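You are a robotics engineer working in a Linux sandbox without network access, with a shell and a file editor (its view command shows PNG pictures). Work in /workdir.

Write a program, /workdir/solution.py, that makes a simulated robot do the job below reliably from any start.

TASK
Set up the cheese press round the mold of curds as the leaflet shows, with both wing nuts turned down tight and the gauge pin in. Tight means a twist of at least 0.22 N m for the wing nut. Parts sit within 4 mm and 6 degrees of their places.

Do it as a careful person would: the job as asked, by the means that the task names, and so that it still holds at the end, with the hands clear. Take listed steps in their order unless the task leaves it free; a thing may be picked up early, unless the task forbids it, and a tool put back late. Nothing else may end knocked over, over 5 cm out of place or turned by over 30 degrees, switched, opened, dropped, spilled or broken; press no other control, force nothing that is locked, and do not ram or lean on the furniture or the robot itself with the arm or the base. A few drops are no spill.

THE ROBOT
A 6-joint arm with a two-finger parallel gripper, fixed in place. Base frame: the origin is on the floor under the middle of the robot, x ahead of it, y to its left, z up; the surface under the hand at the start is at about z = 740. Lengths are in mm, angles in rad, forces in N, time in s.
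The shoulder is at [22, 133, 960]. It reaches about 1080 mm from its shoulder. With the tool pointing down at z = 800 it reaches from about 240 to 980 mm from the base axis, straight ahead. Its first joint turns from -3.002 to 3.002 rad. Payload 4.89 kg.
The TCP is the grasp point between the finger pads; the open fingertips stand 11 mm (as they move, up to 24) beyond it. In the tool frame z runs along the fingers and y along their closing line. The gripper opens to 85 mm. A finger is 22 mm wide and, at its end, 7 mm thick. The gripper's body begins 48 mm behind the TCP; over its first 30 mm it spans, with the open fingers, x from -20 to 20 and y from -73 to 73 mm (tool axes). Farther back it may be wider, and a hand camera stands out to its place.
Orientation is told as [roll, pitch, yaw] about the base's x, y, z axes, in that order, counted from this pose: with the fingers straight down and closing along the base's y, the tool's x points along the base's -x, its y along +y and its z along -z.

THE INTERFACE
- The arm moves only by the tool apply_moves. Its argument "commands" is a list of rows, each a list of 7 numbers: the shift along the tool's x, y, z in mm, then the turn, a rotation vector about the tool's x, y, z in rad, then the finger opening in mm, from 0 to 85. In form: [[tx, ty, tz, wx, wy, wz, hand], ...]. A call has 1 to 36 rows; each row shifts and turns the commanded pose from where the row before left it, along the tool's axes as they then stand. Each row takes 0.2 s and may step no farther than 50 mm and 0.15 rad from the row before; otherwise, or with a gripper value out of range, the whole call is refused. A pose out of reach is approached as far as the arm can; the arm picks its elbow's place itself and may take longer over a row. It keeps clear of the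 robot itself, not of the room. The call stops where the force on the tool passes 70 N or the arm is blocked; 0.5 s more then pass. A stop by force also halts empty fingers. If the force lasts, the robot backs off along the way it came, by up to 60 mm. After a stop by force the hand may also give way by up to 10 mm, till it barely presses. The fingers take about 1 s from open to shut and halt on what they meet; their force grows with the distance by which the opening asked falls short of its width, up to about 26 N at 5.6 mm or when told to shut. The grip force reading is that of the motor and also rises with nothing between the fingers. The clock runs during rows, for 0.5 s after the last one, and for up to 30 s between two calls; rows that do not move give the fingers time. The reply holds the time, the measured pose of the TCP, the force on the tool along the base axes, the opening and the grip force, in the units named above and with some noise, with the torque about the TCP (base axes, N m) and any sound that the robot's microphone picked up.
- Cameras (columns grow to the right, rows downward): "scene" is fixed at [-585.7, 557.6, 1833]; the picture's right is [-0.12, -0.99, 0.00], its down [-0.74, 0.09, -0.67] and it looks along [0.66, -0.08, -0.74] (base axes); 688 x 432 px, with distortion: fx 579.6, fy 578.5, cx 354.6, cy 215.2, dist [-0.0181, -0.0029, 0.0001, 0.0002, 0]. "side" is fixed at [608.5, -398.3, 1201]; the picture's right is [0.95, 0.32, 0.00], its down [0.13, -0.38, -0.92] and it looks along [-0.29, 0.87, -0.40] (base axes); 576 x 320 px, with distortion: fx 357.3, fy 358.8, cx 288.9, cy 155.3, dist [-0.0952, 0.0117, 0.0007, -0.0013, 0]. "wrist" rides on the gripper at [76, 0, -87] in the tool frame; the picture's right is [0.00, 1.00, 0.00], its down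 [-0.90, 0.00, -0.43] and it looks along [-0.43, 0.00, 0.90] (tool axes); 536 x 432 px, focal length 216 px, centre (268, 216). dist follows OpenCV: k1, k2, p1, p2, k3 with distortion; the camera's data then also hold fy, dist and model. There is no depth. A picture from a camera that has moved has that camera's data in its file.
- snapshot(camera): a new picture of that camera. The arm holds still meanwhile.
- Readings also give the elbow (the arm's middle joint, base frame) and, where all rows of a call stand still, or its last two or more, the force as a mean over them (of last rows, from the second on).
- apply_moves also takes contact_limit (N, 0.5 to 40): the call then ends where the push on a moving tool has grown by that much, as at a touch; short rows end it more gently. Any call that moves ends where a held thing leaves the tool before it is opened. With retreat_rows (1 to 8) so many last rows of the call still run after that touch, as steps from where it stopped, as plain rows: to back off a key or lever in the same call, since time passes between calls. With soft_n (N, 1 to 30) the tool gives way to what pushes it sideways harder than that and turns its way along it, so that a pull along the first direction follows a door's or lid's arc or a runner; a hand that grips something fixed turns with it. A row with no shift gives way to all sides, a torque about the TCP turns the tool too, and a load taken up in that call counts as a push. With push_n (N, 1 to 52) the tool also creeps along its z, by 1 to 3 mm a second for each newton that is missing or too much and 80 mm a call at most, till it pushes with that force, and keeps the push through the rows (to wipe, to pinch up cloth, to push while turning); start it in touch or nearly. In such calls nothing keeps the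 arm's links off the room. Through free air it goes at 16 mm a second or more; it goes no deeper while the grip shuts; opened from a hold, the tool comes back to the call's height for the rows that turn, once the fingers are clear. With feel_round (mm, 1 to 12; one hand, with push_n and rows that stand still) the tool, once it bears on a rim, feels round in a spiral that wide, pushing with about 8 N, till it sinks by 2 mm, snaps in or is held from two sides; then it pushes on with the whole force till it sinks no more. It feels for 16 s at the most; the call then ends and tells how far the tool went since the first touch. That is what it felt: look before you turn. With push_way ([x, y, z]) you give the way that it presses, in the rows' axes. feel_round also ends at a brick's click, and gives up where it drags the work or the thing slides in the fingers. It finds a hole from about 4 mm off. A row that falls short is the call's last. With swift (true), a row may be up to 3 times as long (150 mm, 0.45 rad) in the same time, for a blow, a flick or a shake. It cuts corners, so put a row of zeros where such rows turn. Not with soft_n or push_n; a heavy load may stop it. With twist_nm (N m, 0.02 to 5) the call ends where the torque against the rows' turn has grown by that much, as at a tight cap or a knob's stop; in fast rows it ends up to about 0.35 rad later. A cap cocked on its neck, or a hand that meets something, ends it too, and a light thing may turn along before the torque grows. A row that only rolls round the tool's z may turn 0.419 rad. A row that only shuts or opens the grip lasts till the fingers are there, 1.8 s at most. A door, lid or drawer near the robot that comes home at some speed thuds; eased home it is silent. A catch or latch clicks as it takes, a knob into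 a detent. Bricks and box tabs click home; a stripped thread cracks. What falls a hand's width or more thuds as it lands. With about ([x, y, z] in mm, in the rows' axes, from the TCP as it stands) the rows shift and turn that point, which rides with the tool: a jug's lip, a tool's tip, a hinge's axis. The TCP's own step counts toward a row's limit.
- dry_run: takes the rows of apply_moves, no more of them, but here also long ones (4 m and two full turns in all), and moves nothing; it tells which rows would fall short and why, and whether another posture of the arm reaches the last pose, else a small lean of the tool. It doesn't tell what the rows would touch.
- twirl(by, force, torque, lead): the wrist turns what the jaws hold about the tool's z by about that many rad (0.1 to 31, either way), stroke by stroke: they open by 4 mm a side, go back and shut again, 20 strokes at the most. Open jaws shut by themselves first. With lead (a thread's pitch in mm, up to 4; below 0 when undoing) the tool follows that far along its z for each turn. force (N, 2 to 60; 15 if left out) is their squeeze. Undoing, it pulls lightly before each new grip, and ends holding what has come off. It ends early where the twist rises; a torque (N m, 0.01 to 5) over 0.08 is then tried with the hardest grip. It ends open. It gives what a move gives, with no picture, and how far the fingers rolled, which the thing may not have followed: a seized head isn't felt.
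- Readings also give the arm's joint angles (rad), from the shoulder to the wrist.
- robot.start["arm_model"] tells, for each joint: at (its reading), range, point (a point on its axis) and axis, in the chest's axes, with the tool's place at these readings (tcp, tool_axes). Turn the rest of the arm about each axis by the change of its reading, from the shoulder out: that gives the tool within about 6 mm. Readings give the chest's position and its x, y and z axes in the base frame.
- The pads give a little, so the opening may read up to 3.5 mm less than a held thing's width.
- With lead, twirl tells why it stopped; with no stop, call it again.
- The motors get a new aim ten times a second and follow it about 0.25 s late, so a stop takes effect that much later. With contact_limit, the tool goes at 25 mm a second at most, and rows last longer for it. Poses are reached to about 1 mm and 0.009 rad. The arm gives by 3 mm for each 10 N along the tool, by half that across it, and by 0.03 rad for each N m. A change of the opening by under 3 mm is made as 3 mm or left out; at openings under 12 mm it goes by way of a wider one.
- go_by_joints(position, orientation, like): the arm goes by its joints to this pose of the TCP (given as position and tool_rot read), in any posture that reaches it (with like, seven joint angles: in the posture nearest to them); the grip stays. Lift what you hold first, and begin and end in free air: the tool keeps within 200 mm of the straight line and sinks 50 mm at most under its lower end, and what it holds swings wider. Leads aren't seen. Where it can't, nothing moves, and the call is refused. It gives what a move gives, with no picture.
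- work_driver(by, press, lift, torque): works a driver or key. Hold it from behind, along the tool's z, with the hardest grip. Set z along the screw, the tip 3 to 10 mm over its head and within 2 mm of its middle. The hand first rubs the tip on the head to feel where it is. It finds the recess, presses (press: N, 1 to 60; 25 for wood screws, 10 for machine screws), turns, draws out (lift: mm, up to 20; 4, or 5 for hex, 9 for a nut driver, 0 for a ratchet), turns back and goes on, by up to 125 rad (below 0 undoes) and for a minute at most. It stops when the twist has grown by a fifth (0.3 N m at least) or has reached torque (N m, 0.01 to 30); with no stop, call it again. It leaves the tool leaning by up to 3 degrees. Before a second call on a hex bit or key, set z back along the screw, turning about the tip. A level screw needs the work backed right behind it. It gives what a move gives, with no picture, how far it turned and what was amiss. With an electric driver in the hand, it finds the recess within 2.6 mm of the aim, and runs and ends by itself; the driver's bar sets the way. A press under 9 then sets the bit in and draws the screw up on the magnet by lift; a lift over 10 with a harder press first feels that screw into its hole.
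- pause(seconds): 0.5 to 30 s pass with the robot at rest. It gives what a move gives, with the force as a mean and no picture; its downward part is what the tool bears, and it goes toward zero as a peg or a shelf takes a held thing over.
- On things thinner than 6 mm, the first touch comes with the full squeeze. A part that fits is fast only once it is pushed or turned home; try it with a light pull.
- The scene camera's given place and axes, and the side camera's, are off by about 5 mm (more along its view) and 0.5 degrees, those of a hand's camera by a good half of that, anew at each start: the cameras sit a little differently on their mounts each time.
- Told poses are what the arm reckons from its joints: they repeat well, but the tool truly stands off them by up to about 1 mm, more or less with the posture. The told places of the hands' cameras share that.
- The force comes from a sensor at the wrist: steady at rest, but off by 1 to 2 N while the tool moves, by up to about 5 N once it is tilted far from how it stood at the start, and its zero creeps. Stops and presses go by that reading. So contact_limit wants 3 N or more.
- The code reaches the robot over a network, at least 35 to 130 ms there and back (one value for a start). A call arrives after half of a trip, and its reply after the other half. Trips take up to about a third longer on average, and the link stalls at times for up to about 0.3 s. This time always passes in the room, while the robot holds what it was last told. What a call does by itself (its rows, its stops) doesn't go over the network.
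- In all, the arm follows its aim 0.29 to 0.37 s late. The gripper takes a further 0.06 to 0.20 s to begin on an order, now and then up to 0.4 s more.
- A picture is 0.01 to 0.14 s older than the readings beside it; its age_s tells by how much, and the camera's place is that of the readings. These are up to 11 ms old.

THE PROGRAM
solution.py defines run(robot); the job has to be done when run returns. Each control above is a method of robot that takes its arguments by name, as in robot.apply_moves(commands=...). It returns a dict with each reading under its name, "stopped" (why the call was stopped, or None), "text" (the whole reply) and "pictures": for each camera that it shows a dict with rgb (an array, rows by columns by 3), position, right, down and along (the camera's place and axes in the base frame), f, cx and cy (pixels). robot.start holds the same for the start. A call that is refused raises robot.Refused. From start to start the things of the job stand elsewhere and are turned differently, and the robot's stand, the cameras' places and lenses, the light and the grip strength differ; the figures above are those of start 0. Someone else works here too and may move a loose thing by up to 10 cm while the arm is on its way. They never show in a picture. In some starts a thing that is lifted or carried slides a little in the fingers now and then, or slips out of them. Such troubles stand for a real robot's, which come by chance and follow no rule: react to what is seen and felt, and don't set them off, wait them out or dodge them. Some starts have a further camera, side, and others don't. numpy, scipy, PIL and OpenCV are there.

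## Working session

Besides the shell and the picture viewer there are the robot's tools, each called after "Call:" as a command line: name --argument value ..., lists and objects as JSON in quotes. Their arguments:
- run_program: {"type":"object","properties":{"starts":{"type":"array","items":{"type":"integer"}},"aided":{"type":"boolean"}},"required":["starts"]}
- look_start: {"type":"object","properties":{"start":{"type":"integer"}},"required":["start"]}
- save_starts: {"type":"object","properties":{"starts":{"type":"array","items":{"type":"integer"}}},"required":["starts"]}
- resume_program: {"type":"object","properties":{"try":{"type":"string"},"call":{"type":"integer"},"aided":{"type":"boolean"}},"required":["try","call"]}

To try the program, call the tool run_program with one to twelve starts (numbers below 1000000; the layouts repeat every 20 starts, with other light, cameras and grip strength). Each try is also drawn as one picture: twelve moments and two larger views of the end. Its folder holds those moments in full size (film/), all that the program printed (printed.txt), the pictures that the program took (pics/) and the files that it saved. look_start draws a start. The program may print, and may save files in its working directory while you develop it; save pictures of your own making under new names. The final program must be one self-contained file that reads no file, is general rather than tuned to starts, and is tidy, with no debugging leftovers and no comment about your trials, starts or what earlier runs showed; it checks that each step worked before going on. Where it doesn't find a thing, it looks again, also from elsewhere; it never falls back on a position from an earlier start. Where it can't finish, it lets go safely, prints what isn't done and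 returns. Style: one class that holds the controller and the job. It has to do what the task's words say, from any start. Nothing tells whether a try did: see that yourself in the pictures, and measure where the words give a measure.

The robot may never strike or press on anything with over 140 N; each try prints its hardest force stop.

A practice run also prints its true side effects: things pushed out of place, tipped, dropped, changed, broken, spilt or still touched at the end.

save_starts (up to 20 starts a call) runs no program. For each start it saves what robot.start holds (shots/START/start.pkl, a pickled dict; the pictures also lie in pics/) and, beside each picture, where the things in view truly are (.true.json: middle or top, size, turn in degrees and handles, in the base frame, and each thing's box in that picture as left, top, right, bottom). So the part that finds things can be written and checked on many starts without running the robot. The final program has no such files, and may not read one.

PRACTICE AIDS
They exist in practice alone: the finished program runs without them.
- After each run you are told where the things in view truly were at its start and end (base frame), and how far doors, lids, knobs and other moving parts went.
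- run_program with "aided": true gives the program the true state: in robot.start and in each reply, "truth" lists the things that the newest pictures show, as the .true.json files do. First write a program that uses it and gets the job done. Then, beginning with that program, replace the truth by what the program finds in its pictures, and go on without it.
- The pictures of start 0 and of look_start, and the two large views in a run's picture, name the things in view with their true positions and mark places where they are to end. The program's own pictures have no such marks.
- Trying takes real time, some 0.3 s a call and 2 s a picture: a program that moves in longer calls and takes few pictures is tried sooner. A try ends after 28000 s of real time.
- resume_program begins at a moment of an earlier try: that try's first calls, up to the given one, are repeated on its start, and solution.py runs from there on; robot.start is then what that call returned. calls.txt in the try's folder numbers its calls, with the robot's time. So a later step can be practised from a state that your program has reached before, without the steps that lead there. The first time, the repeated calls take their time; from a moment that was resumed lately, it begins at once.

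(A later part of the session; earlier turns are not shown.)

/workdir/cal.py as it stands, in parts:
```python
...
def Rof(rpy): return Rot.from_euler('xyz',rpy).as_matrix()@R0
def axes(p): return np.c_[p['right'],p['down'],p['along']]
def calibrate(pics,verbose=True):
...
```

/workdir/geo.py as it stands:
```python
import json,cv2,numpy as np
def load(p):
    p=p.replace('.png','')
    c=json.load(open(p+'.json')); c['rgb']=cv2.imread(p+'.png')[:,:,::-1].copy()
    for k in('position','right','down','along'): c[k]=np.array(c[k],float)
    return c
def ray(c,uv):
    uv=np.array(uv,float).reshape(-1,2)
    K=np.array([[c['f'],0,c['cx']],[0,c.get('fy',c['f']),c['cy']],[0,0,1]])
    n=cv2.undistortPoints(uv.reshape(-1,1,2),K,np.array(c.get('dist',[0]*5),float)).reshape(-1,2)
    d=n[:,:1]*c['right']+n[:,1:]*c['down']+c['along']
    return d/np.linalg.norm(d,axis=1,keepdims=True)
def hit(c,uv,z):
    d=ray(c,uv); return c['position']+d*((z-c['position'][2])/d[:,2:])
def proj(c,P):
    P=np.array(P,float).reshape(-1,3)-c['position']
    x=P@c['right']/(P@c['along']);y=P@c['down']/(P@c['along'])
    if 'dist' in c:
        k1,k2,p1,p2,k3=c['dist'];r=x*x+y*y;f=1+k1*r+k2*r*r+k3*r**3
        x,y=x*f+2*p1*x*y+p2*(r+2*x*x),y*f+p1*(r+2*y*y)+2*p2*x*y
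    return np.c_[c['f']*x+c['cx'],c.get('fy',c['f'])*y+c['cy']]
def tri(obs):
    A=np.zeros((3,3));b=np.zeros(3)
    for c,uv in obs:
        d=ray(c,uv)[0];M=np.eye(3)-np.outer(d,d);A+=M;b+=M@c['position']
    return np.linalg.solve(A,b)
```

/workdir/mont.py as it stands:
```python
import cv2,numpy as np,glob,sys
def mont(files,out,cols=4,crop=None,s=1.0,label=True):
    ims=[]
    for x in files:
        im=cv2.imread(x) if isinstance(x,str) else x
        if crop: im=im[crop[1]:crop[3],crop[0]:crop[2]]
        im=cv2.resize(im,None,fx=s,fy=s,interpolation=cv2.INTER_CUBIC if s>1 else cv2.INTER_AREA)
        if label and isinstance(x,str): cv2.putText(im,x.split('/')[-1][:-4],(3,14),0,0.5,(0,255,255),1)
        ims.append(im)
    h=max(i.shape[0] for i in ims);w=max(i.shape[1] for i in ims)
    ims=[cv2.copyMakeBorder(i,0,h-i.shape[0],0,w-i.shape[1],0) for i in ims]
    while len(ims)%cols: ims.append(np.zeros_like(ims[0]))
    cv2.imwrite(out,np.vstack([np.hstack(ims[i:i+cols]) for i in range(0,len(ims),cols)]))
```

View /workdir/pics/a.png

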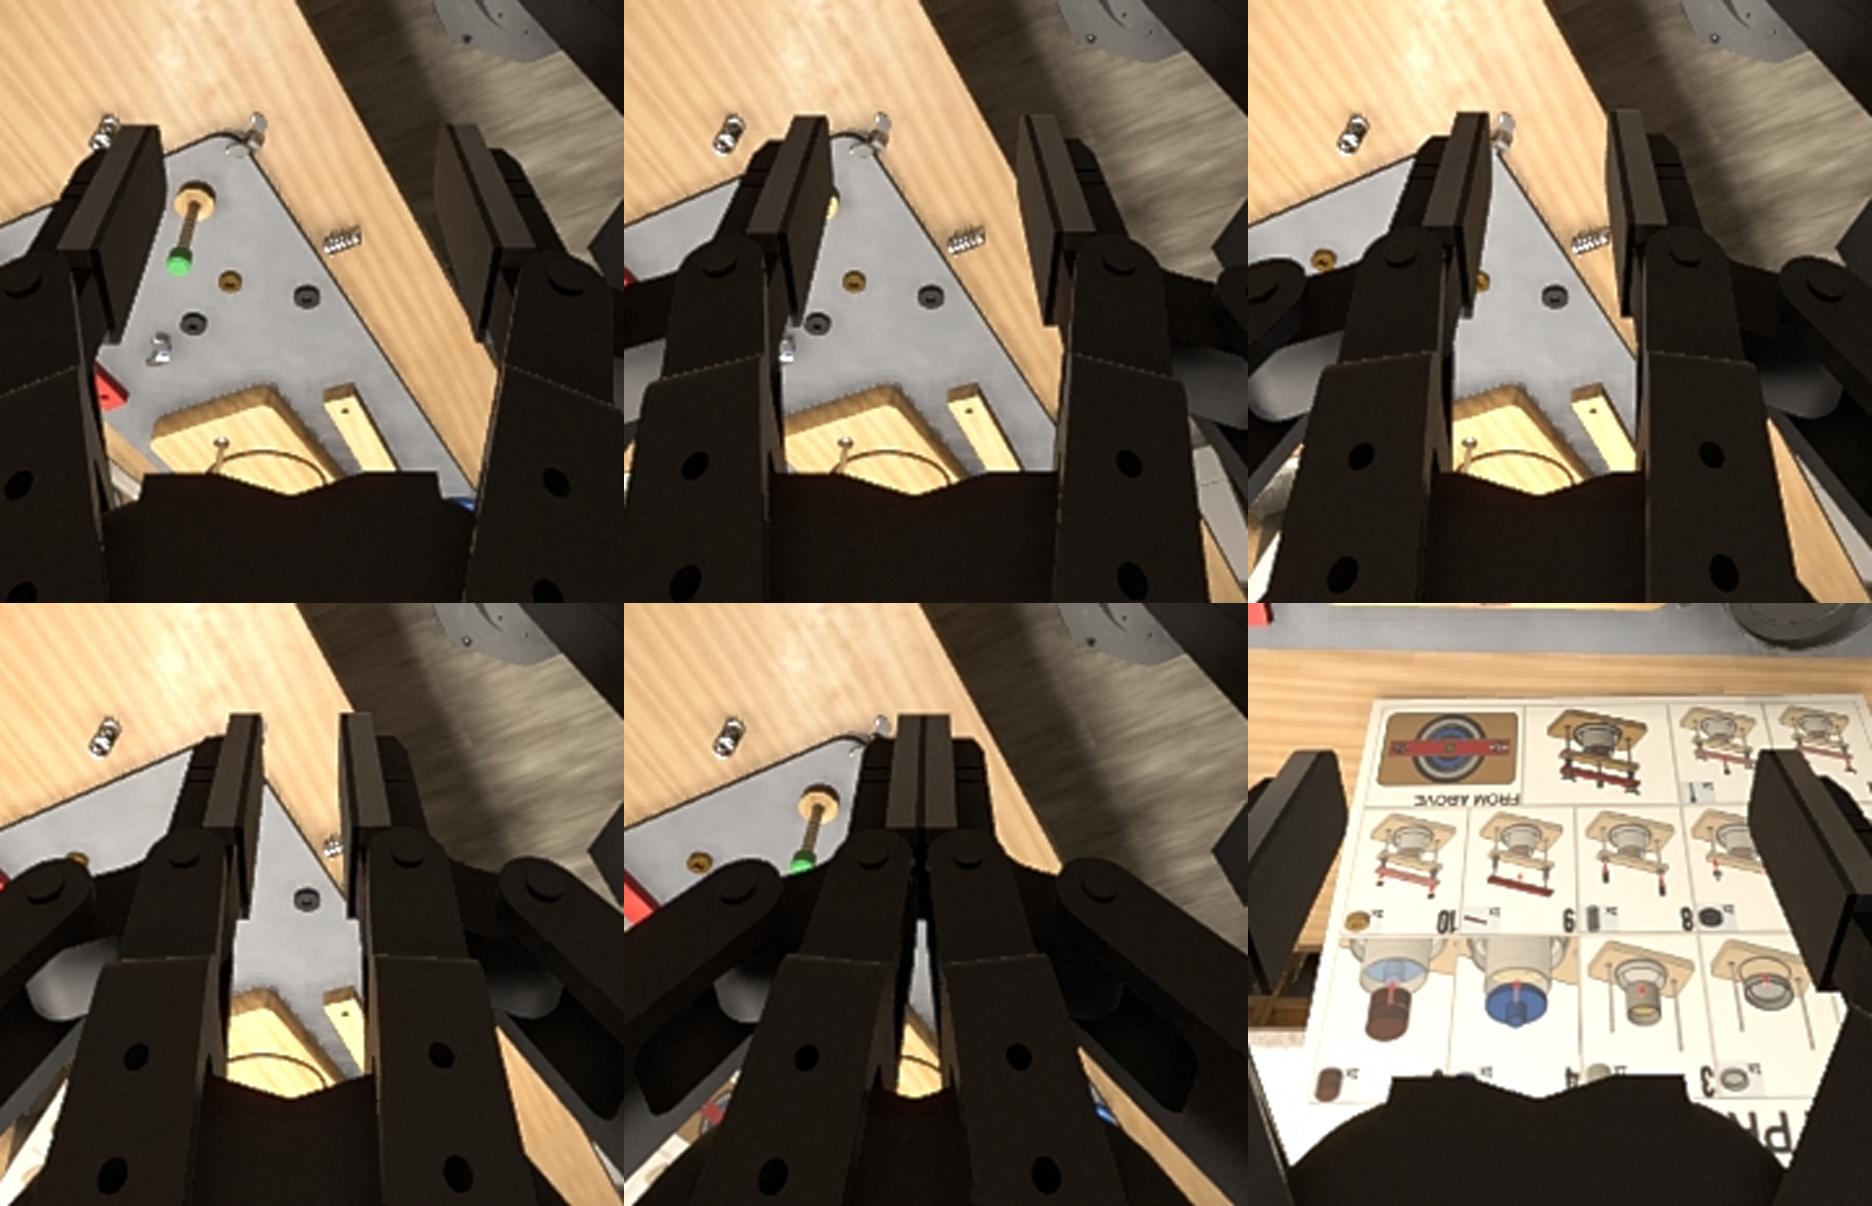

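```bash
cd /workdir; python3 - <<'E'
import pickle,numpy as np
from cal import *
S=[p for p in pickle.load(open('runs/005_start0/shots.pkl','rb')) if p['tag']=='cal']
a=0.4307;b=np.sqrt(1-a*a)
M=np.array([[0,-b,-a],[1,0,0],[0,-a,b]])
T=[]
for p in S:
    d=p['reading'];R=Rof(d['tool_rot']);q=dict(p);A=R@M
    q['position']=d['position']+R@[76.3,.4,-85.5];q['right'],q['down'],q['along']=A.T;T.append(q)
calibrate(T)
# FK from joints
m=pickle.load(open('shots/0/start.pkl','rb'))['arm_model']
def fk(q):
    R=np.eye(3);t=np.zeros(3)
    for i in range(7):
        ax=np.array(m['axis'][i],float)
        if not ax.any(): continue
        Ri=Rot.from_rotvec(ax/np.linalg.norm(ax)*(q[i]-m['at'][i])).as_matrix();pi=np.array(m['point'][i])
        t=t+R@(pi-Ri@pi);R=R@Ri
    return R@m['tcp']+t+[0,0,959.9],R@np.array(m['tool_axes']).T
for p in S:
    d=p['reading'];P,R=fk(d['joint angles'])
    Rc=axes(p)@M.T;Pc=p['position']-Rc@[76.3,.4,-85.5]
    print((P-d['position']).round(1),(Pc-d['position']).round(1),Rot.from_matrix(Rc@Rof(d['tool_rot']).T).as_rotvec().round(4),Rot.from_matrix(Rc@R.T).as_rotvec().round(4))
E
```

```text
4622 med 0.23 0.807 [ 1.46 -1.66  2.64  0.13  0.49  0.07]
  free 0.219 [ 1.059e+00 -1.901e+00  4.158e+00  3.580e-01  3.280e-01  9.500e-02
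 -1.132e+00 -1.162e+00 -1.038e+00  1.000e-03]
[ 0.6 -0.2  0.3] [-0.1 -0.1 -0. ] [ 0.0001  0.     -0.0003] [ 0.      0.     -0.0002]
[-0.3 -0.2  0.4] [ 0.1  0.6 -0.2] [ 0.0009 -0.0022 -0.001 ] [ 0.0001 -0.0006 -0.001 ]
[-0.3  0.2 -0. ] [-0.6  0.2 -0.2] [ 0.0012  0.0002 -0.0009] [ 0.0004 -0.0005 -0.0009]
[-0.1  0.2  0.1] [-0.2 -0.1  0.1] [-0.0002 -0.001   0.0003] [-0.0012 -0.0014  0.0003]
[ 0.3 -0.1  0.4] [0.3 0.1 0.3] [-0.0008 -0.0023 -0.0005] [-0.0009 -0.0016  0.0005]
[-0.5  0.1 -0. ] [-0.1  0.1 -0.1] [-0.0002 -0.001   0.0013] [-0.     -0.0007 -0.0007]
[ 0.  -0.1 -0.4] [-0.5 -0.1 -0.5] [ 0.0002 -0.0006  0.0011] [-0.0002 -0.0014  0.001 ]
[ 0.1 -0.4  0.3] [ 0.2  0.4 -0.3] [-0.0003  0.0005 -0.0004] [-0.0015  0.0002 -0.0001]
[-0.3  0.1  0.2] [ 0.  -0.1  0.1] [ 0.0005 -0.0019  0.0012] [ 0.0009 -0.0006 -0.0004]
[-0.1  0.3 -0.2] [-0.4  0.7  0.1] [-0.0005 -0.     -0.0005] [-0.0005 -0.001  -0.0004]
```

```bash
cd /workdir
cat > ortho.py <<'E'
from geo import *
from scipy.spatial.transform import Rotation as Rot
X0=np.array([1.63,-1.89,3.96,.05,.52,.19])
def calib(c,x=X0):
    c=dict(c);A=np.c_[c['right'],c['down'],c['along']]
    c['position']=c['position']+A@x[:3];c['right'],c['down'],c['along']=(A@Rot.from_rotvec(x[3:]/100).as_matrix()).T
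    c['cx']-=.5;c['cy']-=.5;return c
def ortho(c,P,half,res,ex=(1,0,0),ey=(0,-1,0),grid=10,gain=1,hy=None):
    hy=hy or half
    a=np.arange(-half,half,res);b=np.arange(-hy,hy,res);X,Y=np.meshgrid(a,b)
    Q=np.array(P,float)+X[...,None]*np.array(ex)+Y[...,None]*np.array(ey)
    uv=proj(c,Q).reshape(*X.shape,2).astype(np.float32)
    im=cv2.remap(c['rgb'][:,:,::-1].copy(),uv[...,0],uv[...,1],cv2.INTER_CUBIC)
    im=(255*(im/255.)**(1/gain)).astype(np.uint8)
    for g in np.arange(-(half//grid)*grid,half,grid):
        for h in np.arange(-(hy//grid)*grid,hy,grid):
            cv2.circle(im,(int(round((g+half)/res)),int(round((h+hy)/res))),2 if g==0==h else 1,(0,255,0),-1)
    return im
E
python3 - <<'E'
from ortho import *
from mont import mont
L=lambda i:calib(load('runs/004_start0/pics/%03d_wrist'%i))
ims=[ortho(L(6),(519,371,760.5),25,.1,(0,1,0),(-1,0,0),5,1.3),ortho(L(12),(519,371,760.5),25,.1,(0,1,0),(-1,0,0),5),ortho(L(8),(519,371,760.5),25,.1,(0,1,0),(-1,0,0),5,1.5),ortho(L(19),(496,325,760),25,.1,grid=5,gain=1.5),
ortho(L(19),(477,257,760),25,.1,grid=5),ortho(L(26),(392,183,749),25,.1,(.707,.707,0),(.707,-.707,0),5,1.3),ortho(L(40),(615,130,772),25,.1,grid=5,gain=1.3),ortho(L(33),(615,130,756),25,.1,(0,1,0),(0,0,-1),5)]
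B=np.array([345,523,0.]);u=np.array([np.cos(np.radians(-47)),np.sin(np.radians(-47)),0]);v=np.array([-u[1],u[0],0])
ims+=[ortho(L(61),B+95*u+[0,0,934],25,.1,v,(0,0,-1),5),ortho(L(56),B+95*u+[0,0,934],25,.1,u,(0,0,-1),5),ortho(L(63),B-95*u+[0,0,954],25,.1,u,-v,5),ortho(L(69),B-95*u+[0,0,774],25,.1,u,-v,5)]
mont(ims,'pics/a.png',4)
E
```

```text
(no output)
```

View /workdir/pics/a.png

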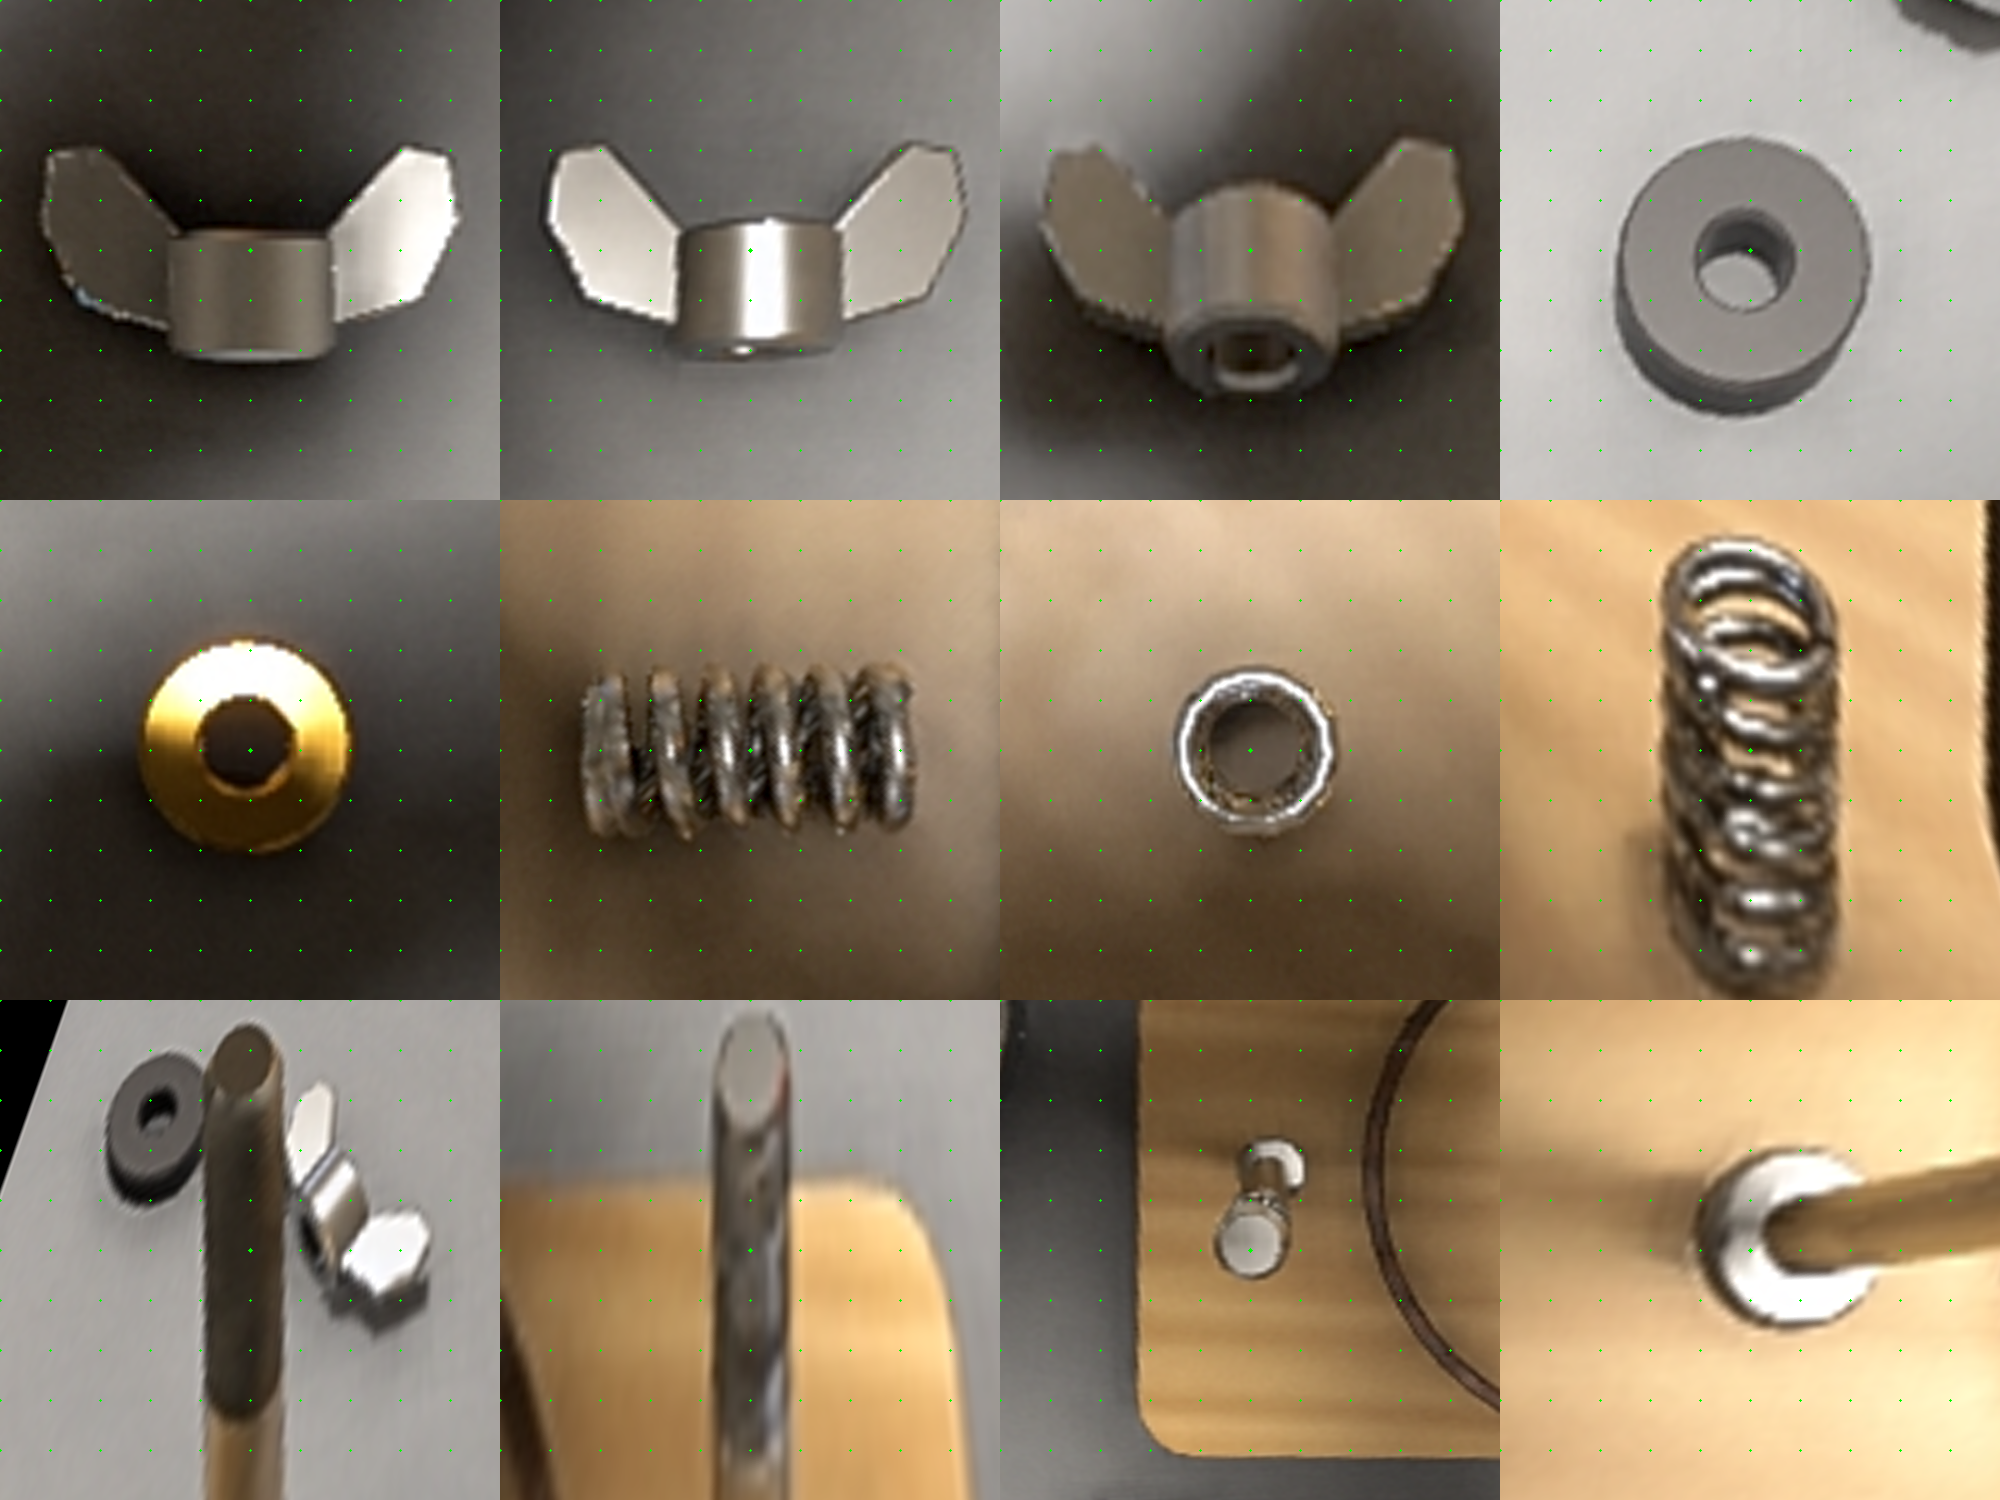

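```bash
cd /workdir
python3 - <<'E'
from ortho import *
from mont import mont
from cal import Rof
import pickle
S=[p for p in pickle.load(open('runs/005_start0/shots.pkl','rb')) if p['cam']=='side']
ims=[]
for i,k in ((0,0),(2,1),(3,1),(5,1)):
    p=S[i];R=Rof(p['reading']['tool_rot']);P=np.array(p['reading']['position'])
    ims.append(ortho(p,P+[0,0,60],100,.4,R[:,k],R[:,2],20,2.2,100))
mont(ims,'pics/a.png',4)
E
```

```text
(no output)
```

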